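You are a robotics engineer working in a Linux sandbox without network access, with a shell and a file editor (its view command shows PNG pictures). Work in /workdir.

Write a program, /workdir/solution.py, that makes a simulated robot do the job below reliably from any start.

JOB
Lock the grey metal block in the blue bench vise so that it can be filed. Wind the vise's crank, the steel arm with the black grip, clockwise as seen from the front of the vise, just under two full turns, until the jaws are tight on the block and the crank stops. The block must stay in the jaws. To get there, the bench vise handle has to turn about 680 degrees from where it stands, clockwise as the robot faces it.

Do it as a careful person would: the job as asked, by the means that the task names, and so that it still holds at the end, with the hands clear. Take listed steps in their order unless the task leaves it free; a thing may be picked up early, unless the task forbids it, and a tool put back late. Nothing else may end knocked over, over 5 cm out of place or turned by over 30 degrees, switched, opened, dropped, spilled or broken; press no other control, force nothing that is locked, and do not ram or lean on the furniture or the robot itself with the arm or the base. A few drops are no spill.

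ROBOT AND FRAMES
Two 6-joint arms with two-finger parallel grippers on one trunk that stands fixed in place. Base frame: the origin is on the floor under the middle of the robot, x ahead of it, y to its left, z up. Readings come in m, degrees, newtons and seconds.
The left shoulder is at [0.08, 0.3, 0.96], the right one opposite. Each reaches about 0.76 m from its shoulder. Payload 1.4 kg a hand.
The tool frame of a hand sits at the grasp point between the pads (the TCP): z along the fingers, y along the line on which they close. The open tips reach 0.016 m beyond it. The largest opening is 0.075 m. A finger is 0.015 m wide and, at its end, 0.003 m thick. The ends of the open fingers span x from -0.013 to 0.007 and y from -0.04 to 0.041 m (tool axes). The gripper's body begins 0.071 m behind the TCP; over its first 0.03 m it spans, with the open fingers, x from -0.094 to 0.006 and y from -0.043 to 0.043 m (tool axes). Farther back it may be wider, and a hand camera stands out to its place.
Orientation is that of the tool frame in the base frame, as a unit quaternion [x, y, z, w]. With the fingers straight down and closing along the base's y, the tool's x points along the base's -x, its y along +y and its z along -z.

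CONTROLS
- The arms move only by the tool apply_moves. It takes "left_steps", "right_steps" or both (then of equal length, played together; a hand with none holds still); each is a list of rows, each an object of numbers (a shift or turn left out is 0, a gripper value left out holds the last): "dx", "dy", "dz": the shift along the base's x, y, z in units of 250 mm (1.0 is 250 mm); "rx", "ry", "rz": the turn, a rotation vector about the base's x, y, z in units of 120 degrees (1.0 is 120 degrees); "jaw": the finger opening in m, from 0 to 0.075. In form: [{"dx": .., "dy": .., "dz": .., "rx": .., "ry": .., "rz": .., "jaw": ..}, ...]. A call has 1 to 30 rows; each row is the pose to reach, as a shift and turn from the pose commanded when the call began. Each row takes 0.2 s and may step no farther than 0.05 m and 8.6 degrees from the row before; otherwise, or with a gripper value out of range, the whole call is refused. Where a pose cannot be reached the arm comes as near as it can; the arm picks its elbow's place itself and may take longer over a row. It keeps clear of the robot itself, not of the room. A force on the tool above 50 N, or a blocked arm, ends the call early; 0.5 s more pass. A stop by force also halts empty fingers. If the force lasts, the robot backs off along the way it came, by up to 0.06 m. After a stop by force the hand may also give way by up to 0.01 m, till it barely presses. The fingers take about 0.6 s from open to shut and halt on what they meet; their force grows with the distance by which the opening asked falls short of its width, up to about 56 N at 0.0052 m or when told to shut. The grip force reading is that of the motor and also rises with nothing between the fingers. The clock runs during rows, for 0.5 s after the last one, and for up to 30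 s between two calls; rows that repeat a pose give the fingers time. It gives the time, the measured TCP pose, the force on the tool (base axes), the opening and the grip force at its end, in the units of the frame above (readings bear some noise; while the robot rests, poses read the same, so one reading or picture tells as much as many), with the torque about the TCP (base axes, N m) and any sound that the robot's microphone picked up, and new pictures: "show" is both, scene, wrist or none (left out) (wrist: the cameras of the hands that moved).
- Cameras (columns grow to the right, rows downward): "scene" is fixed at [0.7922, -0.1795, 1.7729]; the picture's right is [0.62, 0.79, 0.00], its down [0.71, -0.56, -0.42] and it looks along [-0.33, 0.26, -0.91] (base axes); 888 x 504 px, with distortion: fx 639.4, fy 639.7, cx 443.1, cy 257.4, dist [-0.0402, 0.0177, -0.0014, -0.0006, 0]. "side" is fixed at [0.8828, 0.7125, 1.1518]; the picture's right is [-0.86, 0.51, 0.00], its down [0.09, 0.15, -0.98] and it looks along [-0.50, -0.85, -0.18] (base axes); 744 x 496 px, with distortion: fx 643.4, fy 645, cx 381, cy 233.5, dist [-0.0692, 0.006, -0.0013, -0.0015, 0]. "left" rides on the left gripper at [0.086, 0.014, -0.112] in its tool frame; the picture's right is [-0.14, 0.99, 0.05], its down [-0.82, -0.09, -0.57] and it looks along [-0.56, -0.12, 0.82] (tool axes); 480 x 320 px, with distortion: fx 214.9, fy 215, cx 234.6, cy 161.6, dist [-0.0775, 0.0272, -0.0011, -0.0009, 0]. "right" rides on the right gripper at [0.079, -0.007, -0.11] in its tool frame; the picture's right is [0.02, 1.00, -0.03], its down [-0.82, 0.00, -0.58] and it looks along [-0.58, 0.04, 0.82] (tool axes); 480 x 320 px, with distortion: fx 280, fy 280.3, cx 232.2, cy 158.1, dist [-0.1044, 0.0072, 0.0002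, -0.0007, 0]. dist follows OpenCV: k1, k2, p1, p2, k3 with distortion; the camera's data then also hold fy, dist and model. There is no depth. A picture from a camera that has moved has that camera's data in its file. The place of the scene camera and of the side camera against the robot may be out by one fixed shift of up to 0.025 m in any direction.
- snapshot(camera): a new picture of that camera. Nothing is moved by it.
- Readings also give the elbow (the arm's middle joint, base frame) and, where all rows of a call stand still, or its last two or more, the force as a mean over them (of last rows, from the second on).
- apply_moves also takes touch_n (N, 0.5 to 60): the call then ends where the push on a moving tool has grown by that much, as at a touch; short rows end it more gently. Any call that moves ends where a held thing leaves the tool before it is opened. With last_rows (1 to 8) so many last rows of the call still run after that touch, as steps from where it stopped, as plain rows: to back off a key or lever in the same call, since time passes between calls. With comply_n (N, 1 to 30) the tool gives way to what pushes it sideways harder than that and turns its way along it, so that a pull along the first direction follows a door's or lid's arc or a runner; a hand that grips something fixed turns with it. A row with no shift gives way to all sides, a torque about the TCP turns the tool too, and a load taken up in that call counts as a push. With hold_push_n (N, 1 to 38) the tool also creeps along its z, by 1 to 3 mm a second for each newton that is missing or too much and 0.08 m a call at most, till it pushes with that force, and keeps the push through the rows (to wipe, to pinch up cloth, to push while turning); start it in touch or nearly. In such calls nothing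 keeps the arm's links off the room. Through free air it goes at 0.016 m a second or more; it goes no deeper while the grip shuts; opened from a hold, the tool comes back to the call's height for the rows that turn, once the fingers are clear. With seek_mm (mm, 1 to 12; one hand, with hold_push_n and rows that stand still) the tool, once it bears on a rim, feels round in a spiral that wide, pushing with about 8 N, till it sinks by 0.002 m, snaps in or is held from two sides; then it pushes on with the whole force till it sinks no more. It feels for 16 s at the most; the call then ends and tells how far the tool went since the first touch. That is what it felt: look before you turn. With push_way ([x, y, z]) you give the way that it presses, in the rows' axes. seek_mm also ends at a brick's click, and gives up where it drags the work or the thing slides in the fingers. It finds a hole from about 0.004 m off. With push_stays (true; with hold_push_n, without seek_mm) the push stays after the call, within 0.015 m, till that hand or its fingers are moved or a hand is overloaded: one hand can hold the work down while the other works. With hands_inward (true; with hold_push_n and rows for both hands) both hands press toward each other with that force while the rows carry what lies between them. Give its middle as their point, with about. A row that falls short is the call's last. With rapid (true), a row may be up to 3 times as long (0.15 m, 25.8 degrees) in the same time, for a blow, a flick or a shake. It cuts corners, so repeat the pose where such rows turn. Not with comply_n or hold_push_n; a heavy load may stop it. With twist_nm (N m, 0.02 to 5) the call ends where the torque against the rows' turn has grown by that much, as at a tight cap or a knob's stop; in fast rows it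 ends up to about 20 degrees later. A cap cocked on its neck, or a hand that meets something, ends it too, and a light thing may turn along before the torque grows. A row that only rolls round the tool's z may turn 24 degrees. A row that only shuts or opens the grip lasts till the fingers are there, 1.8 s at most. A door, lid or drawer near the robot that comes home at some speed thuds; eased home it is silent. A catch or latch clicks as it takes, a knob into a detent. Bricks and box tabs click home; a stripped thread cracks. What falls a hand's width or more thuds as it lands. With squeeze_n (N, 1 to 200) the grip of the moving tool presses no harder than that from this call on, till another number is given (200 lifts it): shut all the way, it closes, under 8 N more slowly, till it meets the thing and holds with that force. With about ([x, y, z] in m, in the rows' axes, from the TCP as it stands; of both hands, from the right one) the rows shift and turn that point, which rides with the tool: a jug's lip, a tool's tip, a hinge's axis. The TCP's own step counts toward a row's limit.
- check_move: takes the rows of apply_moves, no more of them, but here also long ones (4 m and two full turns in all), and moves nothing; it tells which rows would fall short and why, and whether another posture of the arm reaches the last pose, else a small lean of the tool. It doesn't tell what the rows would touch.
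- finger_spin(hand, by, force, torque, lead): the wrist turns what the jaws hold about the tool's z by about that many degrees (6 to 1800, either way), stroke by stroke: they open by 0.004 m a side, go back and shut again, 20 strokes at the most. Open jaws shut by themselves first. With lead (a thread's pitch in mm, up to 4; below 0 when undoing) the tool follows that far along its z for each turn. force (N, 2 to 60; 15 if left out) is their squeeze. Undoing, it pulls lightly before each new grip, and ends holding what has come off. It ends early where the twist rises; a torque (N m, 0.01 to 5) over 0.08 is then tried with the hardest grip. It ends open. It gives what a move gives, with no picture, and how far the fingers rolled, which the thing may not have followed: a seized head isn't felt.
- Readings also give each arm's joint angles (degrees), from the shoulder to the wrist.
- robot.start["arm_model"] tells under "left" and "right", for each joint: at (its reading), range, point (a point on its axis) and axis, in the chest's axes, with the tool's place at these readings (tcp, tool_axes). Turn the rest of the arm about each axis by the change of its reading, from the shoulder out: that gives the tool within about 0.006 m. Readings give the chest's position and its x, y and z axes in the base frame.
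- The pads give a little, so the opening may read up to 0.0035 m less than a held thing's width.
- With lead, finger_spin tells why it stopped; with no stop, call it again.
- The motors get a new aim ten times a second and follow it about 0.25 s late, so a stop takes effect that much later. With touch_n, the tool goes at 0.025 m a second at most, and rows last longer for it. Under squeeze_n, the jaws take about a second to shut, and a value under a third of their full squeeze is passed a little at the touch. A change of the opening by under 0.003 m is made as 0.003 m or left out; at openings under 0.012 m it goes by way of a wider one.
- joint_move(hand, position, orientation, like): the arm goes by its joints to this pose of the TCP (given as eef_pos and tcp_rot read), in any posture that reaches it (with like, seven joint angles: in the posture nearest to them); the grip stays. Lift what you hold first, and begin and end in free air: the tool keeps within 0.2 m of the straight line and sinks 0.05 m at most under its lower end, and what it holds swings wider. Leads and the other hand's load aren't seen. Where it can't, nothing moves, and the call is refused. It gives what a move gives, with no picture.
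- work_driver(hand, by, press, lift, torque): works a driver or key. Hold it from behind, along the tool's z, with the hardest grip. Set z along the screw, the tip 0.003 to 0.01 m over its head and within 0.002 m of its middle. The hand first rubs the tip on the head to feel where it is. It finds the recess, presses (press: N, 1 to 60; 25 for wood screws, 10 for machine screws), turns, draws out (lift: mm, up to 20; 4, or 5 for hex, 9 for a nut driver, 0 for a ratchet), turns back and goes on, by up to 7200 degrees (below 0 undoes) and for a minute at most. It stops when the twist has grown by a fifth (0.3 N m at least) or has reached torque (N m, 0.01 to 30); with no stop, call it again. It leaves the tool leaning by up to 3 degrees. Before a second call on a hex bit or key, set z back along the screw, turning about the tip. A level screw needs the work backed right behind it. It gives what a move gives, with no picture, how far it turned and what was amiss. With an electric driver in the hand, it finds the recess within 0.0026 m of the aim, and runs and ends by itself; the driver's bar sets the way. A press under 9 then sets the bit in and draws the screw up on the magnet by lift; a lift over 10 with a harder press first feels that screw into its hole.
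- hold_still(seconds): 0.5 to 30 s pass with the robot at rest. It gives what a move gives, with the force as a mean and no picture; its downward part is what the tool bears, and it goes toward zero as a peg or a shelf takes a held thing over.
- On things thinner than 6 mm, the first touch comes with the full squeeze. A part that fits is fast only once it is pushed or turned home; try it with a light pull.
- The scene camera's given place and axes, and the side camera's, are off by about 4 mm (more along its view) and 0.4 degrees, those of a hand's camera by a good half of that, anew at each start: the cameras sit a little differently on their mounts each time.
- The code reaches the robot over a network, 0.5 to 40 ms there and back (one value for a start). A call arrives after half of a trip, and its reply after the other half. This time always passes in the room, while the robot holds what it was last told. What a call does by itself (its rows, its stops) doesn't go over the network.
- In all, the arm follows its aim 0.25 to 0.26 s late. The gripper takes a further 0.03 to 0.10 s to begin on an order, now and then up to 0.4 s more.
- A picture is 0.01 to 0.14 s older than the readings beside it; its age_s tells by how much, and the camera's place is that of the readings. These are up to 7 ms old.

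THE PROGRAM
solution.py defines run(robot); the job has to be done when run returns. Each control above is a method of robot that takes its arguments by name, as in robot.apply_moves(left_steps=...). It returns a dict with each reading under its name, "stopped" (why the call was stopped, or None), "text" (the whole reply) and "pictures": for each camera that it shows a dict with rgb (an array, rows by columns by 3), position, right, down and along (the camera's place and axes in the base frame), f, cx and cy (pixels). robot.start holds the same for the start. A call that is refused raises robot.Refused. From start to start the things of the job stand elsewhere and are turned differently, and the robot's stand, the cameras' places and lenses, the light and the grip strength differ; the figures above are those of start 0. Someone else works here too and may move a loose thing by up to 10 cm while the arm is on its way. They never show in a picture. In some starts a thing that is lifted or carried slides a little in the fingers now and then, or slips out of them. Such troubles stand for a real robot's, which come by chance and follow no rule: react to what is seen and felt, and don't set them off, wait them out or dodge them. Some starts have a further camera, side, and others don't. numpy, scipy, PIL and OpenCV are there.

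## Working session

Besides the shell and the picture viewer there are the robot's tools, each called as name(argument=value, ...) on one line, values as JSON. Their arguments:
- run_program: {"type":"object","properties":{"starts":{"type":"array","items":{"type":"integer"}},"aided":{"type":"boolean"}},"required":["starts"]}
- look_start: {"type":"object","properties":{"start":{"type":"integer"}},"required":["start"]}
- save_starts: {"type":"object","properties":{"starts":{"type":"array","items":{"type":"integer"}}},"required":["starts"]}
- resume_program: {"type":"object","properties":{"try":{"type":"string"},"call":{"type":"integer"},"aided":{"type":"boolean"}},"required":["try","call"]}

Start 0 reads:
t: 0.0
left_eef_pos: [0.3978, 0.3011, 0.8842]
left_tcp_rot: [-0.001, 1.0, -0.003, 0.002]
left_contact_force: [-0.2, 1.0, 1.1]
left_torque: [0.02, -0.02, -0.02]
left_opening: 0.0749
left_finger_force: 0.0
left_joint angles: [-0.4, 26.8, 0.0, 93.3, 59.7, 89.6, -0.3]
left_elbow: [0.1989, 0.3009, 1.196]
right_eef_pos: [0.3969, -0.2996, 0.8843]
right_tcp_rot: [-0.004, 1.0, -0.003, 0.0]
right_contact_force: [0.9, 0.3, -0.1]
right_torque: [-0.04, 0.02, -0.01]
right_opening: 0.0749
right_finger_force: 0.0
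right_joint angles: [0.3, 26.8, 0.0, 93.3, 59.9, 90.4, -0.2]
right_elbow: [0.1991, -0.2991, 1.196]
chest position: [0.0001, 0.0001, 0.96]
chest axes: [[1.0, 0.0, 0.0], [0.0, 1.0, 0.0], [0.0, 0.0, 1.0]]
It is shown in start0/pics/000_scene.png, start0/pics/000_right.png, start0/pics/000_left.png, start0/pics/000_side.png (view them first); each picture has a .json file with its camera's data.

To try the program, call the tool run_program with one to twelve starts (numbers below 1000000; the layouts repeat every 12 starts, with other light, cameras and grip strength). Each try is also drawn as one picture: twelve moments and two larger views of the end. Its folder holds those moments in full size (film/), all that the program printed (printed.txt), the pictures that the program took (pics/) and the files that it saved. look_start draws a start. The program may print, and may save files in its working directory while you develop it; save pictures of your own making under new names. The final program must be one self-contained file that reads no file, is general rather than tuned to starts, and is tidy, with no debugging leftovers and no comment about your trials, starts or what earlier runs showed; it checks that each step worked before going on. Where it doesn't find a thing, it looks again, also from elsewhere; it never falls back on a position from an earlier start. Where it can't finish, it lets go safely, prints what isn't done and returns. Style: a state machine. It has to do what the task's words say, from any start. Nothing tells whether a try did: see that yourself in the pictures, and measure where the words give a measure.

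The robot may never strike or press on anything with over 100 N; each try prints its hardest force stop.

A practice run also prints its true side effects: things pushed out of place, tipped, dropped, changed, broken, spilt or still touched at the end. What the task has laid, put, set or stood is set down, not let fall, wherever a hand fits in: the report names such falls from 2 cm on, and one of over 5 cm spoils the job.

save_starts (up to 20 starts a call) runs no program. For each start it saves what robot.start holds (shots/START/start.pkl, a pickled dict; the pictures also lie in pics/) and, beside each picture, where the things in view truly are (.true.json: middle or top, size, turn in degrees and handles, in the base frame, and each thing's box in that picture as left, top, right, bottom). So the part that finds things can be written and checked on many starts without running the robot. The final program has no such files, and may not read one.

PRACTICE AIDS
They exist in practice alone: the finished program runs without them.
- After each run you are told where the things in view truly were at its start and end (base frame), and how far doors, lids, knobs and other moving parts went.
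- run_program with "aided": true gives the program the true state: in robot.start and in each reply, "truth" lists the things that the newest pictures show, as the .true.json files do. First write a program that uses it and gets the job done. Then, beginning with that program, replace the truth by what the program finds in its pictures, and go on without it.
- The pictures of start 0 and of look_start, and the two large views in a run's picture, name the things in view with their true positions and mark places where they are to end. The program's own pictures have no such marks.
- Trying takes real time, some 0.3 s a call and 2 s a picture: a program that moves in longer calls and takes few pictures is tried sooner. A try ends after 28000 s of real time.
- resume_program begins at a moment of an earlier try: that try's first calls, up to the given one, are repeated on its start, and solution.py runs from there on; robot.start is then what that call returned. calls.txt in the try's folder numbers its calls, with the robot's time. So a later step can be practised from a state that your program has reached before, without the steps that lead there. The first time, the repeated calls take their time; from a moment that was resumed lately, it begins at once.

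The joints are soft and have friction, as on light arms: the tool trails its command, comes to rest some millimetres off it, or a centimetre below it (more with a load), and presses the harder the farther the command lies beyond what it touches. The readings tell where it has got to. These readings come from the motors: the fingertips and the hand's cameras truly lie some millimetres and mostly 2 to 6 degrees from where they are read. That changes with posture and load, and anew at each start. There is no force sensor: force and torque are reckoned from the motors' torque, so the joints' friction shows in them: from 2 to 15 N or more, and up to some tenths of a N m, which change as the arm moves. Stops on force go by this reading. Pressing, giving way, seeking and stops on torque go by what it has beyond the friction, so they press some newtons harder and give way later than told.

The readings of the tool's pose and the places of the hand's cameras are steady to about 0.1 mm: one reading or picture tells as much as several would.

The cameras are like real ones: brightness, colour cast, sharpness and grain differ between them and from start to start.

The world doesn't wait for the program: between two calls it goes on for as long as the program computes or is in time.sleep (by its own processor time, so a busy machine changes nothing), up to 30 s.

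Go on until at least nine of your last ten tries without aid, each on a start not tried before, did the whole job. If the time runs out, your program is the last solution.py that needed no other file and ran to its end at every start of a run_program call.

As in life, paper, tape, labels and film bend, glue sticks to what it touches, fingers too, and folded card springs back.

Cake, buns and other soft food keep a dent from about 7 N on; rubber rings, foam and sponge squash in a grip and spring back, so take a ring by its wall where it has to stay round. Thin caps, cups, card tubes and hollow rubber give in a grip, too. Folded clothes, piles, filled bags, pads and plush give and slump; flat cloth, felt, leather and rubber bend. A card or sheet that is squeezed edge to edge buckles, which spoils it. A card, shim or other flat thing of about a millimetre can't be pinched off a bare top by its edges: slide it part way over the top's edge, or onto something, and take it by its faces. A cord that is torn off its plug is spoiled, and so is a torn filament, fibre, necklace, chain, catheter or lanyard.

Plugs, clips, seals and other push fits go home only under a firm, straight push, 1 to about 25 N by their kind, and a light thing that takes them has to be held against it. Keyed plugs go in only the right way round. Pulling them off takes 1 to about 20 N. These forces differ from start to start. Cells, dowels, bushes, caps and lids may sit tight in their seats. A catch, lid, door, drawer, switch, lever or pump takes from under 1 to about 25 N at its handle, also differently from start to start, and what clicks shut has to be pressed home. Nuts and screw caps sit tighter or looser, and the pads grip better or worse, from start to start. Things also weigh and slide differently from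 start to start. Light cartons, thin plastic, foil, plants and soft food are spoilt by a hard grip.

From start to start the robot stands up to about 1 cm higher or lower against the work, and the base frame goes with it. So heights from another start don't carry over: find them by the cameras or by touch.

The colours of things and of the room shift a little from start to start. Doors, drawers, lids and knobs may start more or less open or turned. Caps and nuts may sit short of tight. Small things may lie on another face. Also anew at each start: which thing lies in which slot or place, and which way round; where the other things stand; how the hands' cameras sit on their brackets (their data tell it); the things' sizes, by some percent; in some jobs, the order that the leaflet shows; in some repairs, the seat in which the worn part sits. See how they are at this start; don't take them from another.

```bash
cd /workdir; ls -laR . | head -50; cat start0/pics/*.json; nproc; free -g
```

```text
.:
total 16
drwxr-xr-x  4 agent agent 4096 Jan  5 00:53 .
drwxr-xr-x 22 root  root  4096 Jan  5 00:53 ..
drwxr-xr-x  2 agent agent 4096 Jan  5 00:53 pics
drwxr-xr-x  3 agent agent 4096 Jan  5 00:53 start0

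./pics:
total 8
drwxr-xr-x 2 agent agent 4096 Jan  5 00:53 .
drwxr-xr-x 4 agent agent 4096 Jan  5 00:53 ..

./start0:
total 12
drwxr-xr-x 3 agent agent 4096 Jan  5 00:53 .
drwxr-xr-x 4 agent agent 4096 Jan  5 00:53 ..
drwxr-xr-x 2 agent agent 4096 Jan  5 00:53 pics

./start0/pics:
total 1708
drwxr-xr-x 2 agent agent   4096 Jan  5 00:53 .
drwxr-xr-x 3 agent agent   4096 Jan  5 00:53 ..
-rw-r--r-- 1 agent agent    277 Jan  1  1970 000_left.json
-rw-r--r-- 1 agent agent 207089 Jan  1  1970 000_left.png
-rw-r--r-- 1 agent agent    276 Jan  1  1970 000_right.json
-rw-r--r-- 1 agent agent 173057 Jan  1  1970 000_right.png
-rw-r--r-- 1 agent agent    276 Jan  1  1970 000_scene.json
-rw-r--r-- 1 agent agent 726352 Jan  1  1970 000_scene.png
-rw-r--r-- 1 agent agent    277 Jan  1  1970 000_side.json
-rw-r--r-- 1 agent agent 608254 Jan  1  1970 000_side.png
{"position": [0.3121, 0.3152, 0.9955], "right": [0.137, 0.9892, -0.0522], "down": [0.814, -0.0823, 0.575], "along": [0.5645, -0.1213, -0.8165], "f": 214.9, "cx": 234.6, "cy": 161.6, "fy": 215.0, "dist": [-0.0775, 0.0272, -0.0011, -0.0009, 0], "model": "radial", "age_s": 0.018}{"position": [0.3176, -0.3073, 0.9945], "right": [-0.0333, 0.9992, 0.021], "down": [0.816, 0.0151, 0.5778], "along": [0.5771, 0.0364, -0.8159], "f": 280.0, "cx": 232.2, "cy": 158.1, "fy": 280.3, "dist": [-0.1044, 0.0072, 0.0002, -0.0007, 0], "model": "radial", "age_s": 0.047}{"position": [0.7922, -0.1795, 1.7729], "right": [0.6182, 0.786, 0.0], "down": [0.7144, -0.5618, -0.417], "along": [-0.3278, 0.2578, -0.9089], "f": 639.4, "cx": 443.1, "cy": 257.4, "fy": 639.7, "dist": [-0.0402, 0.0177, -0.0014, -0.0006, 0], "model": "radial", "age_s": 0.036}{"position": [0.8828, 0.7125, 1.1518], "right": [-0.8622, 0.5066, 0.0], "down": [0.0892, 0.1518, -0.9844], "along":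 [-0.4987, -0.8487, -0.1761], "f": 643.4, "cx": 381.0, "cy": 233.5, "fy": 645.0, "dist": [-0.0692, 0.006, -0.0013, -0.0015, 0], "model": "radial", "age_s": 0.032}2
               total        used        free      shared  buff/cache   available
Mem:               3           0           3           0           0           3
Swap:              0           0           0
```

View /workdir/start0/pics/000_scene.png

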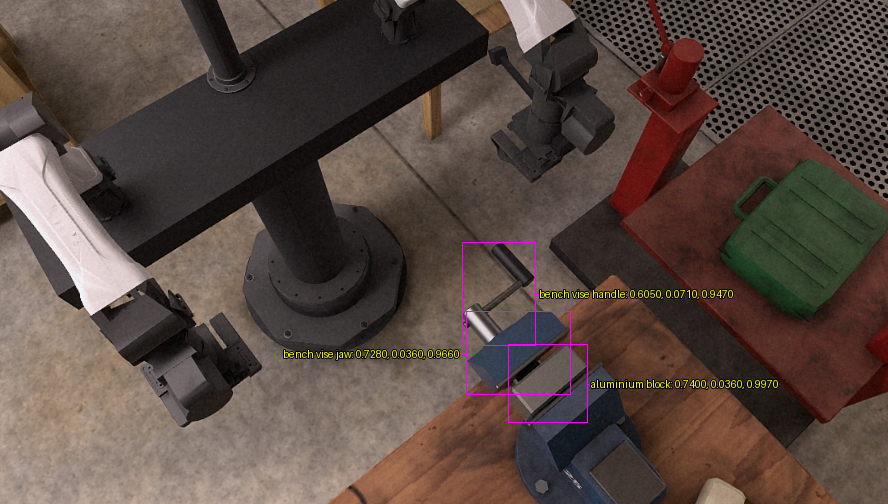

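View /workdir/start0/pics/000_side.png

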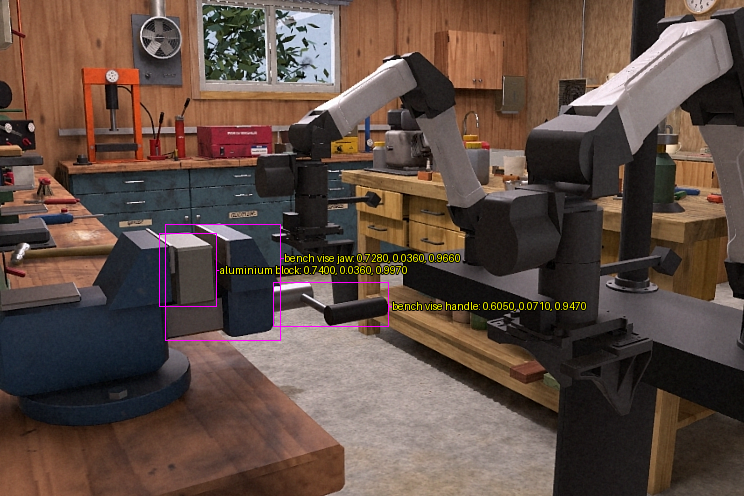

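View /workdir/start0/pics/000_right.png

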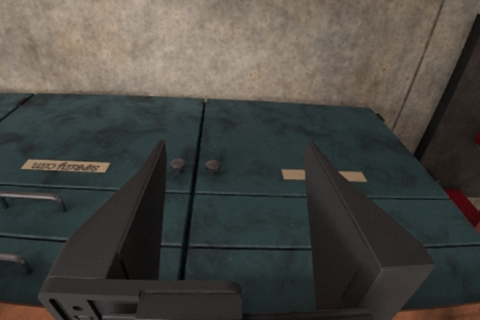

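View /workdir/start0/pics/000_left.png

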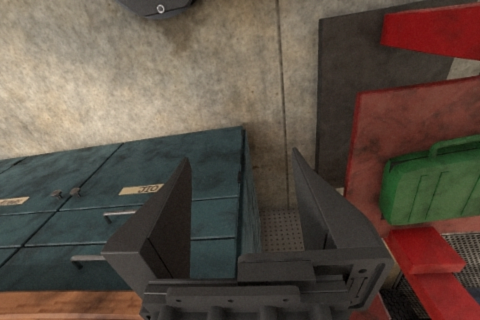

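save_starts(starts=[0,1,2,3,4,5,6,7,8,9,10,11,12,13,14,15,16,17,18,19])

```text
shots/0: start.pkl, pics/000_scene.true.json, pics/000_right.true.json, pics/000_left.true.json, pics/000_side.true.json
shots/1: start.pkl, pics/000_scene.true.json, pics/000_right.true.json, pics/000_left.true.json, pics/000_side.true.json
shots/2: start.pkl, pics/000_scene.true.json, pics/000_right.true.json, pics/000_left.true.json, pics/000_side.true.json
shots/3: start.pkl, pics/000_scene.true.json, pics/000_right.true.json, pics/000_left.true.json, pics/000_side.true.json
shots/4: start.pkl, pics/000_scene.true.json, pics/000_right.true.json, pics/000_left.true.json, pics/000_side.true.json
shots/5: start.pkl, pics/000_scene.true.json, pics/000_right.true.json, pics/000_left.true.json, pics/000_side.true.json
shots/6: start.pkl, pics/000_scene.true.json, pics/000_right.true.json, pics/000_left.true.json, pics/000_side.true.json
shots/7: start.pkl, pics/000_scene.true.json, pics/000_right.true.json, pics/000_left.true.json, pics/000_side.true.json
shots/8: start.pkl, pics/000_scene.true.json, pics/000_right.true.json, pics/000_left.true.json, pics/000_side.true.json
shots/9: start.pkl, pics/000_scene.true.json, pics/000_right.true.json, pics/000_left.true.json, pics/000_side.true.json
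shots/10: start.pkl, pics/000_scene.true.json, pics/000_right.true.json, pics/000_left.true.json, pics/000_side.true.json
shots/11: start.pkl, pics/000_scene.true.json, pics/000_right.true.json, pics/000_left.true.json, pics/000_side.true.json
shots/12: start.pkl, pics/000_scene.true.json, pics/000_right.true.json, pics/000_left.true.json, pics/000_side.true.json
shots/13: start.pkl, pics/000_scene.true.json, pics/000_right.true.json, pics/000_left.true.json, pics/000_side.true.json
shots/14: start.pkl, pics/000_scene.true.json, pics/000_right.true.json, pics/000_left.true.json, pics/000_side.true.json
shots/15: start.pkl, pics/000_scene.true.json, pics/000_right.true.json, pics/000_left.true.json, pics/000_side.true.json
shots/16: start.pkl, pics/000_scene.true.json, pics/000_right.true.json, pics/000_left.true.json, pics/000_side.true.json
shots/17: start.pkl, pics/000_scene.true.json, pics/000_right.true.json, pics/000_left.true.json, pics/000_side.true.json
shots/18: start.pkl, pics/000_scene.true.json, pics/000_right.true.json, pics/000_left.true.json, pics/000_side.true.json
shots/19: start.pkl, pics/000_scene.true.json, pics/000_right.true.json, pics/000_left.true.json, pics/000_side.true.json
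```

```bash
cd /workdir; ls shots/1 shots/1/pics; cat shots/0/pics/000_scene.true.json; echo; cat shots/1/pics/000_side.true.json; echo; python3 -c "
import pickle
d=pickle.load(open('shots/0/start.pkl','rb'))
for k,v in d.items():
    if k=='pictures':
        for c,p in v.items(): print(c,{a:(b if a!='rgb' else b.shape) for a,b in p.items()})
    else: print(k,repr(v))
"; python3 -c "
import cv2,scipy,numpy,sys; print(cv2.__version__,scipy.__version__,numpy.__version__,sys.version)"; pip list 2>/dev/null
```

```text
shots/1:
pics
start.pkl

shots/1/pics:
000_left.json
000_left.png
000_left.true.json
000_right.json
000_right.png
000_right.true.json
000_scene.json
000_scene.png
000_scene.true.json
000_side.json
000_side.png
000_side.true.json
{"time_s": 0.0, "things": [{"name": "bench vise handle", "centre": [0.605, 0.071, 0.947], "handles": [[0.574, 0.124, 0.947]], "moves": "turns", "axis": [1.0, 0.01, 0.0], "pivot": [0.645, 0.035, 0.948], "now": -180.0, "shut_open": [-4620.0, 2880.0], "box": [462, 242, 535, 345]}, {"name": "aluminium block", "centre": [0.74, 0.036, 0.997], "size": [0.09, 0.04, 0.06], "yaw": -89.0, "tilt": 0, "foot_top_z": [0.967, 1.027], "box": [508, 344, 587, 422]}, {"name": "bench vise jaw", "centre": [0.728, 0.036, 0.966], "moves": "slides", "axis": [1.0, 0.01, 0.0], "now": -0.003, "shut_open": [-0.077, 0.048], "box": [466, 311, 570, 394]}]}
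{"time_s": 0.0, "things": [{"name": "bench vise handle", "centre": [0.555, -0.088, 0.958], "handles": [[0.531, -0.031, 0.958]], "moves": "turns", "axis": [0.99, -0.12, 0.0], "pivot": [0.59, -0.129, 0.958], "now": -180.0, "shut_open": [-4620.0, 2880.0], "box": [264, 297, 360, 339]}, {"name": "aluminium block", "centre": [0.685, -0.14, 1.008], "size": [0.09, 0.04, 0.06], "yaw": -97.0, "tilt": 0, "foot_top_z": [0.978, 1.038], "box": [151, 273, 225, 350]}, {"name": "bench vise jaw", "centre": [0.673, -0.139, 0.977], "moves": "slides", "axis": [0.99, -0.12, 0.0], "now": -0.003, "shut_open": [-0.077, 0.048], "box": [174, 258, 275, 377]}]}
stopped None
text 't: 0.0\nleft_eef_pos: [0.3978, 0.3011, 0.8842]\nleft_tcp_rot: [-0.001, 1.0, -0.003, 0.002]\nleft_contact_force: [-0.2, 1.0, 1.1]\nleft_torque: [0.02, -0.02, -0.02]\nleft_opening: 0.0749\nleft_finger_force: 0.0\nleft_joint angles: [-0.4, 26.8, 0.0, 93.3, 59.7, 89.6, -0.3]\nleft_elbow: [0.1989, 0.3009, 1.196]\nright_eef_pos: [0.3969, -0.2996, 0.8843]\nright_tcp_rot: [-0.004, 1.0, -0.003, 0.0]\nright_contact_force: [0.9, 0.3, -0.1]\nright_torque: [-0.04, 0.02, -0.01]\nright_opening: 0.0749\nright_finger_force: 0.0\nright_joint angles: [0.3, 26.8, 0.0, 93.3, 59.9, 90.4, -0.2]\nright_elbow: [0.1991, -0.2991, 1.196]\nchest position: [0.0001, 0.0001, 0.96]\nchest axes: [[1.0, 0.0, 0.0], [0.0, 1.0, 0.0], [0.0, 0.0, 1.0]]'
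t 0.0
left_eef_pos [0.3978, 0.3011, 0.8842]
left_tcp_rot [-0.001, 1.0, -0.003, 0.002]
left_contact_force [-0.2, 1.0, 1.1]
left_torque [0.02, -0.02, -0.02]
left_opening 0.0749
left_finger_force 0.0
left_joint angles [-0.4, 26.8, 0.0, 93.3, 59.7, 89.6, -0.3]
left_elbow [0.1989, 0.3009, 1.196]
right_eef_pos [0.3969, -0.2996, 0.8843]
right_tcp_rot [-0.004, 1.0, -0.003, 0.0]
right_contact_force [0.9, 0.3, -0.1]
right_torque [-0.04, 0.02, -0.01]
right_opening 0.0749
right_finger_force 0.0
right_joint angles [0.3, 26.8, 0.0, 93.3, 59.9, 90.4, -0.2]
right_elbow [0.1991, -0.2991, 1.196]
chest position [0.0001, 0.0001, 0.96]
chest axes [[1.0, 0.0, 0.0], [0.0, 1.0, 0.0], [0.0, 0.0, 1.0]]
scene {'position': array([ 0.7922, -0.1795,  1.7729]), 'right': array([0.6182, 0.786 , 0.    ]), 'down': array([ 0.7144, -0.5618, -0.417 ]), 'along': array([-0.3278,  0.2578, -0.9089]), 'f': 639.4, 'cx': 443.1, 'cy': 257.4, 'fy': 639.7, 'dist': array([-0.0402,  0.0177, -0.0014, -0.0006,  0.    ]), 'model': 'radial', 'age_s': 0.036, 'rgb': (504, 888, 3)}
right {'position': array([ 0.3176, -0.3073,  0.9945]), 'right': array([-0.0333,  0.9992,  0.021 ]), 'down': array([0.816 , 0.0151, 0.5778]), 'along': array([ 0.5771,  0.0364, -0.8159]), 'f': 280.0, 'cx': 232.2, 'cy': 158.1, 'fy': 280.3, 'dist': array([-0.1044,  0.0072,  0.0002, -0.0007,  0.    ]), 'model': 'radial', 'age_s': 0.047, 'rgb': (320, 480, 3)}
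left {'position': array([0.3121, 0.3152, 0.9955]), 'right': array([ 0.137 ,  0.9892, -0.0522]), 'down': array([ 0.814 , -0.0823,  0.575 ]), 'along': array([ 0.5645, -0.1213, -0.8165]), 'f': 214.9, 'cx': 234.6, 'cy': 161.6, 'fy': 215.0, 'dist': array([-0.0775,  0.0272, -0.0011, -0.0009,  0.    ]), 'model': 'radial', 'age_s': 0.018, 'rgb': (320, 480, 3)}
side {'position': array([0.8828, 0.7125, 1.1518]), 'right': array([-0.8622,  0.5066,  0.    ]), 'down': array([ 0.0892,  0.1518, -0.9844]), 'along': array([-0.4987, -0.8487, -0.1761]), 'f': 643.4, 'cx': 381.0, 'cy': 233.5, 'fy': 645.0, 'dist': array([-0.0692,  0.006 , -0.0013, -0.0015,  0.    ]), 'model': 'radial', 'age_s': 0.032, 'rgb': (496, 744, 3)}
arm_model {'left': {'at': [-0.35, 26.8, 0.0, 93.29, 59.73, 89.62, -0.27], 'range': [[-148.0, 173.0], [-88.0, 118.0], [0.0, 0.0], [2.0, 175.0], [-88.0, 88.0], [2.0, 178.0], [-118.0, 118.0]], 'point': [[0.06, 0.3, -0.0409], [0.08, 0.3001, 0.0], [0.08, 0.3001, 0.0], [0.199, 0.3008, 0.2356], [0.4411, 0.3023, 0.1647], [0.4808, 0.3026, 0.0909], [0.4414, 0.3021, 0.0555]], 'axis': [[0.0, 0.0, -1.0], [-0.0061, 1.0, 0.0], [0.0, 0.0, 0.0], [-0.0061, 1.0, 0.0], [-0.0061, 1.0, 0.0], [1.0, 0.0061, 0.0032], [-0.0033, 0.0066, 1.0]], 'slides': [False, False, False, False, False, False, False], 'tcp': [0.3979, 0.3012, -0.0757], 'tool_axes': [[-1.0, -0.0014, -0.0033], [-0.0013, 1.0, -0.0066], [0.0033, -0.0066, -1.0]]}, 'right': {'at': [0.26, 26.79, 0.0, 93.34, 59.89, 90.43, -0.25], 'range': [[-148.0, 173.0], [-88.0, 118.0], [0.0, 0.0], [2.0, 175.0], [-88.0, 88.0], [2.0, 178.0], [-118.0, 118.0]], 'point': [[0.06, -0.3, -0.0409], [0.08, -0.2999, 0.0], [0.08, -0.2999, 0.0], [0.199, -0.2993, 0.2357], [0.441, -0.2982, 0.1646], [0.4805, -0.2981, 0.0905], [0.441, -0.2985, 0.0553]], 'axis': [[0.0, 0.0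, 1.0], [-0.0046, 1.0, 0.0], [0.0, 0.0, 0.0], [-0.0046, 1.0, 0.0], [-0.0046, 1.0, 0.0], [-1.0, -0.0046, 0.0005], [-0.0004, -0.0074, -1.0]], 'slides': [False, False, False, False, False, False, False], 'tcp': [0.3969, -0.2999, -0.0757], 'tool_axes': [[-1.0, -0.009, 0.0005], [-0.009, 0.9999, -0.0074], [-0.0004, -0.0074, -1.0]]}}
4.12.0 1.16.1 2.3.5 3.13.15 (main, Aug  5 2026, 12:25:43) [GCC 15.3.0]
```

```bash
cd /workdir; cat > info.py <<'E'
import pickle,json,glob,sys,numpy as np,os
for s in sorted(int(x) for x in os.listdir('shots')):
    d=pickle.load(open(f'shots/{s}/start.pkl','rb'))
    th={}
    for f in glob.glob(f'shots/{s}/pics/*.true.json'):
        for t in json.load(open(f))['things']: th[t['name']]=t
    h=th['bench vise handle'];b=th['aluminium block'];j=th['bench vise jaw']
    p=np.array(h['pivot']);a=np.array(h['axis']);a/=np.linalg.norm(a);g=np.array(h['handles'][0])-p
    print(s,list(d['pictures']),p,h['axis'],h['now'],'ax %.3f r %.3f'%(g@a,np.linalg.norm(g-a*(g@a))),g.round(3),b['size'],(np.array(b['centre'])-p).round(3),j['now'],h['shut_open'],list(th)[3:])
    for c in ('scene','side'):
        if c in d['pictures']:
            q=d['pictures'][c];print('     ',c,q['position'],q['along'],q['f'],q['rgb'].shape)
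    print('     ',[(d['pictures'][c]['f'],d['pictures'][c]['position'],d['pictures'][c]['along']) for c in('left','right')],d['left_eef_pos'],d['chest position'])
E
python3 info.py
python3 -c "
import cv2,numpy as np
for c in ('scene','side'):
  ims=[cv2.resize(cv2.imread(f'shots/{s}/pics/000_{c}.png'),(640,380)) for s in range(12)]
  cv2.imwrite(f'm_{c}.png',np.vstack([np.hstack(ims[i:i+3]) for i in range(0,12,3)]))
"
```

```text
0 ['scene', 'right', 'left', 'side'] [0.645 0.035 0.948] [1.0, 0.01, 0.0] -180.0 ax -0.070 r 0.090 [-0.071  0.089 -0.001] [0.09, 0.04, 0.06] [0.095 0.001 0.049] -0.003 [-4620.0, 2880.0] []
      scene [ 0.7922 -0.1795  1.7729] [-0.3278  0.2578 -0.9089] 639.4 (504, 888, 3)
      side [0.8828 0.7125 1.1518] [-0.4987 -0.8487 -0.1761] 643.4 (496, 744, 3)
      [(214.9, array([0.3121, 0.3152, 0.9955]), array([ 0.5645, -0.1213, -0.8165])), (280.0, array([ 0.3176, -0.3073,  0.9945]), array([ 0.5771,  0.0364, -0.8159]))] [0.3978, 0.3011, 0.8842] [0.0001, 0.0001, 0.96]
1 ['scene', 'right', 'left', 'side'] [ 0.59  -0.129  0.958] [0.99, -0.12, 0.0] -180.0 ax -0.070 r 0.090 [-0.059  0.098  0.   ] [0.09, 0.04, 0.06] [ 0.095 -0.011  0.05 ] -0.003 [-4620.0, 2880.0] []
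      scene [0.2834 0.0715 1.8016] [ 0.2492 -0.1289 -0.9598] 665.4 (504, 888, 3)
      side [1.125  0.3954 1.3078] [-0.8044 -0.49   -0.336 ] 618.3 (496, 744, 3)
      [(245.0, array([0.3168, 0.31  , 0.9941]), array([ 0.662 , -0.0779, -0.7454])), (253.6, array([ 0.3162, -0.3151,  0.9909]), array([ 0.6251,  0.0134, -0.7804]))] [0.3983, 0.2995, 0.8852] [0.0001, -0.0, 0.96]
2 ['scene', 'right', 'left', 'side'] [ 0.646 -0.01   0.948] [1.0, -0.07, 0.0] -180.0 ax -0.070 r 0.089 [-0.064  0.094  0.   ] [0.09, 0.04, 0.06] [ 0.094 -0.007  0.05 ] -0.003 [-4620.0, 2880.0] []
      scene [ 0.6991 -0.2371  1.7922] [-0.2199  0.2828 -0.9336] 665.4 (504, 888, 3)
      side [0.7579 0.7326 1.248 ] [-0.2694 -0.9358 -0.2276] 656.4 (496, 744, 3)
      [(269.6, array([0.3109, 0.3044, 1.    ]), array([ 0.654 , -0.0091, -0.7564])), (251.8, array([ 0.3168, -0.3113,  0.9938]), array([ 0.5954,  0.0251, -0.8031]))] [0.3949, 0.3004, 0.8884] [0.0, 0.0, 0.9599]
3 ['scene', 'right', 'left', 'side'] [ 0.642 -0.126  0.958] [0.99, -0.11, 0.0] -180.0 ax -0.070 r 0.091 [-0.06   0.098  0.   ] [0.09, 0.04, 0.06] [ 0.094 -0.01   0.05 ] -0.003 [-4620.0, 2880.0] []
      scene [0.2615 0.0573 2.1685] [ 0.222  -0.0862 -0.9712] 652.3 (504, 888, 3)
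      side [0.9276 0.6872 1.1696] [-0.5316 -0.8251 -0.1912] 606.2 (496, 744, 3)
      [(244.8, array([0.3155, 0.3065, 0.9951]), array([ 0.6383, -0.0219, -0.7696])), (234.1, array([ 0.3196, -0.313 ,  0.9945]), array([ 0.6348,  0.0856, -0.768 ]))] [0.3966, 0.2969, 0.8853] [0.0, 0.0, 0.96]
4 ['scene', 'right', 'left', 'side'] [ 0.598 -0.004  0.959] [1.0, 0.06, 0.0] -180.0 ax -0.071 r 0.089 [-0.076  0.085  0.   ] [0.09, 0.04, 0.06] [0.095 0.006 0.05 ] -0.003 [-4620.0, 2880.0] []
      scene [ 0.6895 -0.0092  1.8052] [-0.2642  0.0132 -0.9644] 640.8 (504, 888, 3)
      side [0.8048 0.6538 1.359 ] [-0.3854 -0.8495 -0.3603] 618.3 (496, 744, 3)
      [(243.9, array([0.3146, 0.3059, 0.9906]), array([ 0.5873, -0.038 , -0.8085])), (259.9, array([ 0.3085, -0.3052,  0.9957]), array([ 0.5483,  0.0126, -0.8361]))] [0.3974, 0.2992, 0.8856] [-0.0, -0.0001, 0.9601]
5 ['scene', 'right', 'left', 'side'] [ 0.648 -0.045  0.945] [0.99, -0.11, 0.0] -180.0 ax -0.070 r 0.090 [-0.06   0.097  0.   ] [0.09, 0.04, 0.06] [ 0.094 -0.011  0.05 ] -0.003 [-4620.0, 2880.0] []
      scene [0.7804 0.1973 1.7811] [-0.307  -0.3113 -0.8993] 639.4 (504, 888, 3)
      side [1.1482 0.4823 1.2389] [-0.7905 -0.5588 -0.2507] 612.2 (496, 744, 3)
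      [(229.1, array([0.3095, 0.304 , 0.9996]), array([ 0.5645, -0.0675, -0.8227])), (241.5, array([ 0.3165, -0.3061,  0.9963]), array([ 0.6593,  0.0689, -0.7487]))] [0.3942, 0.2997, 0.8899] [-0.0, -0.0, 0.96]
6 ['scene', 'right', 'left', 'side'] [0.639 0.005 0.955] [1.0, -0.02, 0.0] -180.0 ax -0.071 r 0.090 [-0.069  0.091  0.   ] [0.09, 0.04, 0.06] [ 0.095 -0.001  0.05 ] -0.003 [-4620.0, 2880.0] []
      scene [ 0.2722 -0.134   1.7787] [ 0.2116  0.1629 -0.9637] 685.6 (504, 888, 3)
      side [0.7195 0.7492 1.2017] [-0.2333 -0.9586 -0.1635] 630.8 (496, 744, 3)
      [(223.9, array([0.3166, 0.3054, 0.9927]), array([ 0.6168, -0.0595, -0.7849])), (232.7, array([ 0.3144, -0.3048,  0.9962]), array([ 0.6139,  0.1296, -0.7787]))] [0.3971, 0.2975, 0.8853] [0.0001, 0.0002, 0.9599]
7 ['scene', 'right', 'left', 'side'] [ 0.607 -0.058  0.959] [1.0, -0.01, 0.0] -180.0 ax -0.070 r 0.089 [-0.069  0.09   0.   ] [0.09, 0.04, 0.06] [ 0.095 -0.001  0.05 ] -0.003 [-4620.0, 2880.0] []
      scene [ 0.6837 -0.0192  1.8075] [-0.2543 -0.0445 -0.9661] 645.8 (504, 888, 3)
      side [0.691  0.7064 1.3131] [-0.234  -0.9299 -0.2837] 637.1 (496, 744, 3)
      [(226.7, array([0.3201, 0.3048, 0.9934]), array([ 0.6252, -0.0676, -0.7776])), (247.9, array([ 0.3157, -0.3149,  0.993 ]), array([ 0.6212,  0.1158, -0.7751]))] [0.3986, 0.2967, 0.8849] [0.0002, 0.0, 0.9601]
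8 ['scene', 'right', 'left', 'side'] [ 0.658 -0.079  0.946] [1.0, -0.07, 0.0] -180.0 ax -0.069 r 0.089 [-0.063  0.094  0.   ] [0.09, 0.04, 0.06] [ 0.095 -0.007  0.05 ] -0.003 [-4620.0, 2880.0] []
      scene [ 0.7088 -0.031   2.1886] [-0.151  -0.0361 -0.9879] 678.8 (504, 888, 3)
      side [1.1896 0.4714 1.1819] [-0.8155 -0.5507 -0.1777] 630.8 (496, 744, 3)
      [(273.4, array([0.3184, 0.3054, 0.9954]), array([ 0.6078, -0.0924, -0.7887])), (243.8, array([ 0.3153, -0.3132,  0.9922]), array([ 0.6802,  0.0291, -0.7325]))] [0.397, 0.2973, 0.8851] [0.0001, -0.0001, 0.9599]
9 ['scene', 'right', 'left', 'side'] [ 0.675 -0.041  0.954] [0.99, -0.11, 0.0] -180.0 ax -0.070 r 0.090 [-0.06   0.097  0.   ] [0.09, 0.04, 0.06] [ 0.094 -0.01   0.05 ] -0.003 [-4620.0, 2880.0] []
      scene [ 0.5382 -0.1934  1.8463] [ 0.0352  0.2975 -0.9541] 658.8 (504, 888, 3)
      side [1.0762 0.6086 1.2079] [-0.6719 -0.7077 -0.2186] 630.8 (496, 744, 3)
      [(256.9, array([0.3189, 0.3069, 0.9948]), array([ 0.6275, -0.1049, -0.7715])), (251.9, array([ 0.3105, -0.3138,  0.9947]), array([ 0.6689,  0.0431, -0.7421]))] [0.3971, 0.2984, 0.8849] [0.0, -0.0002, 0.9599]
10 ['scene', 'right', 'left', 'side'] [ 0.646 -0.109  0.946] [1.0, -0.09, 0.0] -180.0 ax -0.070 r 0.090 [-0.062  0.096  0.   ] [0.09, 0.04, 0.06] [ 0.094 -0.008  0.05 ] -0.003 [-4620.0, 2880.0] []
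      scene [ 0.7867 -0.0641  1.8097] [-0.3219 -0.0416 -0.9459] 645.8 (504, 888, 3)
      side [1.0949 0.5615 1.1814] [-0.7155 -0.6722 -0.1903] 618.3 (496, 744, 3)
      [(242.2, array([0.3117, 0.3121, 0.9961]), array([ 0.6013, -0.1303, -0.7883])), (228.8, array([ 0.3118, -0.3147,  0.9951]), array([ 0.6229,  0.1045, -0.7753]))] [0.3934, 0.2975, 0.8881] [-0.0001, -0.0, 0.9601]
11 ['scene', 'right', 'left', 'side'] [ 0.662 -0.031  0.956] [1.0, -0.1, 0.0] -180.0 ax -0.070 r 0.089 [-0.061  0.096  0.   ] [0.09, 0.04, 0.06] [ 0.095 -0.009  0.05 ] -0.003 [-4620.0, 2880.0] []
      scene [ 0.8955 -0.3278  2.1141] [-0.3018  0.261  -0.9169] 639.4 (504, 888, 3)
      side [1.1487 0.4696 1.3327] [-0.7687 -0.5313 -0.3562] 624.5 (496, 744, 3)
      [(275.6, array([0.314 , 0.3074, 0.9926]), array([ 0.567 , -0.0907, -0.8187])), (269.0, array([ 0.3169, -0.3102,  0.9922]), array([ 0.6006,  0.0089, -0.7995]))] [0.3988, 0.3016, 0.8845] [-0.0, -0.0, 0.9601]
12 ['scene', 'right', 'left', 'side'] [0.645 0.035 0.948] [1.0, 0.01, 0.0] -180.0 ax -0.070 r 0.090 [-0.071  0.089 -0.001] [0.09, 0.04, 0.06] [0.095 0.001 0.049] -0.003 [-4620.0, 2880.0] []
      scene [0.3263 0.1439 1.7931] [ 0.1593 -0.1805 -0.9706] 588.1 (504, 888, 3)
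      side [ 0.5693 -0.7368  1.3356] [-0.0388  0.9483 -0.3151] 630.8 (496, 744, 3)
      [(267.4, array([0.3208, 0.3112, 0.9914]), array([ 0.6443, -0.0553, -0.7628])), (226.3, array([ 0.3089, -0.3079,  0.9956]), array([ 0.573 ,  0.0022, -0.8195]))] [0.398, 0.3015, 0.8849] [-0.0, 0.0002, 0.9601]
13 ['scene', 'right', 'left', 'side'] [ 0.59  -0.129  0.958] [0.99, -0.12, 0.0] -180.0 ax -0.070 r 0.090 [-0.059  0.098  0.   ] [0.09, 0.04, 0.06] [ 0.095 -0.011  0.05 ] -0.003 [-4620.0, 2880.0] []
      scene [0.3185 0.1469 1.7982] [ 0.1107 -0.1823 -0.977 ] 556.0 (504, 888, 3)
      side [1.4266 0.5581 1.3885] [-0.8238 -0.4794 -0.3025] 624.5 (496, 744, 3)
      [(263.9, array([0.3158, 0.3106, 0.9932]), array([ 0.5886, -0.0762, -0.8048])), (231.9, array([ 0.316 , -0.312 ,  0.9956]), array([ 0.5465,  0.071 , -0.8344]))] [0.3984, 0.2994, 0.8852] [-0.0001, 0.0001, 0.96]
14 ['scene', 'right', 'left', 'side'] [ 0.646 -0.01   0.948] [1.0, -0.07, 0.0] -180.0 ax -0.070 r 0.089 [-0.064  0.094  0.   ] [0.09, 0.04, 0.06] [ 0.094 -0.007  0.05 ] -0.003 [-4620.0, 2880.0] []
      scene [0.769  0.1591 1.7885] [-0.3036 -0.2331 -0.9238] 692.4 (504, 888, 3)
      side [0.6391 0.7472 1.2739] [-0.1321 -0.9568 -0.2589] 624.5 (496, 744, 3)
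      [(229.6, array([0.3113, 0.3019, 0.999 ]), array([ 0.565 , -0.1122, -0.8175])), (201.4, array([ 0.3132, -0.3028,  0.9965]), array([ 0.6575,  0.1073, -0.7458]))] [0.3946, 0.2976, 0.8888] [-0.0001, -0.0001, 0.9601]
15 ['scene', 'right', 'left', 'side'] [ 0.642 -0.126  0.958] [0.99, -0.11, 0.0] -180.0 ax -0.070 r 0.091 [-0.06   0.098  0.   ] [0.09, 0.04, 0.06] [ 0.094 -0.01   0.05 ] -0.003 [-4620.0, 2880.0] []
      scene [ 0.8488 -0.1605  1.7882] [-0.3538  0.1612 -0.9213] 654.9 (504, 888, 3)
      side [1.2525 0.8764 1.2733] [-0.6324 -0.7455 -0.2105] 618.3 (496, 744, 3)
      [(248.5, array([0.3184, 0.3052, 0.9908]), array([ 0.6272, -0.0239, -0.7785])), (219.5, array([ 0.3129, -0.3062,  0.9904]), array([ 0.6432,  0.1048, -0.7585]))] [0.3968, 0.2968, 0.8852] [-0.0001, -0.0002, 0.9599]
16 ['scene', 'right', 'left', 'side'] [ 0.598 -0.004  0.959] [1.0, 0.06, 0.0] -180.0 ax -0.071 r 0.089 [-0.076  0.085  0.   ] [0.09, 0.04, 0.06] [0.095 0.006 0.05 ] -0.003 [-4620.0, 2880.0] []
      scene [0.7418 0.0521 2.1533] [-0.2337 -0.0551 -0.9707] 652.3 (504, 888, 3)
      side [0.9298 0.6324 1.2251] [-0.5316 -0.8257 -0.1889] 630.8 (496, 744, 3)
      [(260.2, array([0.3093, 0.3057, 0.9953]), array([ 0.5355, -0.1074, -0.8377])), (252.9, array([ 0.3155, -0.3126,  0.9921]), array([ 0.5749,  0.0041, -0.8182]))] [0.3974, 0.2992, 0.8853] [-0.0001, 0.0, 0.9599]
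17 ['scene', 'right', 'left', 'side'] [ 0.648 -0.045  0.945] [0.99, -0.11, 0.0] -180.0 ax -0.070 r 0.090 [-0.06   0.097  0.   ] [0.09, 0.04, 0.06] [ 0.094 -0.011  0.05 ] -0.003 [-4620.0, 2880.0] []
      scene [0.8091 0.0362 1.7991] [-0.3543 -0.1104 -0.9286] 633.1 (504, 888, 3)
      side [1.0978 0.4877 1.3383] [-0.7278 -0.5714 -0.3792] 630.8 (496, 744, 3)
      [(210.8, array([0.3162, 0.3064, 0.9998]), array([ 0.5859, -0.0206, -0.8101])), (283.8, array([ 0.3127, -0.3085,  0.9922]), array([ 0.6277,  0.0286, -0.7779]))] [0.3947, 0.2973, 0.8895] [-0.0, -0.0001, 0.96]
18 ['scene', 'right', 'left', 'side'] [0.639 0.005 0.955] [1.0, -0.02, 0.0] -180.0 ax -0.071 r 0.090 [-0.069  0.091  0.   ] [0.09, 0.04, 0.06] [ 0.095 -0.001  0.05 ] -0.003 [-4620.0, 2880.0] []
      scene [ 0.7148 -0.1854  1.7943] [-0.2471  0.2364 -0.9397] 639.4 (504, 888, 3)
      side [1.0375 0.5365 1.339 ] [-0.6758 -0.6239 -0.3925] 624.5 (496, 744, 3)
      [(204.0, array([0.3175, 0.3098, 0.9959]), array([ 0.6596, -0.0484, -0.7501])), (268.2, array([ 0.3186, -0.3128,  0.9949]), array([ 0.5492, -0.0162, -0.8355]))] [0.3971, 0.3009, 0.8852] [0.0, 0.0, 0.96]
19 ['scene', 'right', 'left', 'side'] [ 0.607 -0.058  0.959] [1.0, -0.01, 0.0] -180.0 ax -0.070 r 0.089 [-0.069  0.09   0.   ] [0.09, 0.04, 0.06] [ 0.095 -0.001  0.05 ] -0.003 [-4620.0, 2880.0] []
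      scene [ 0.3769 -0.0742  1.8141] [ 0.0868  0.1192 -0.9891] 665.4 (504, 888, 3)
      side [1.     0.5886 1.1834] [-0.6624 -0.7206 -0.2048] 624.5 (496, 744, 3)
      [(235.9, array([0.3188, 0.3033, 0.9958]), array([ 0.573 , -0.1006, -0.8134])), (247.3, array([ 0.3091, -0.3098,  0.9972]), array([ 0.5506,  0.0264, -0.8344]))] [0.3986, 0.3008, 0.8855] [-0.0001, -0.0002, 0.96]
```

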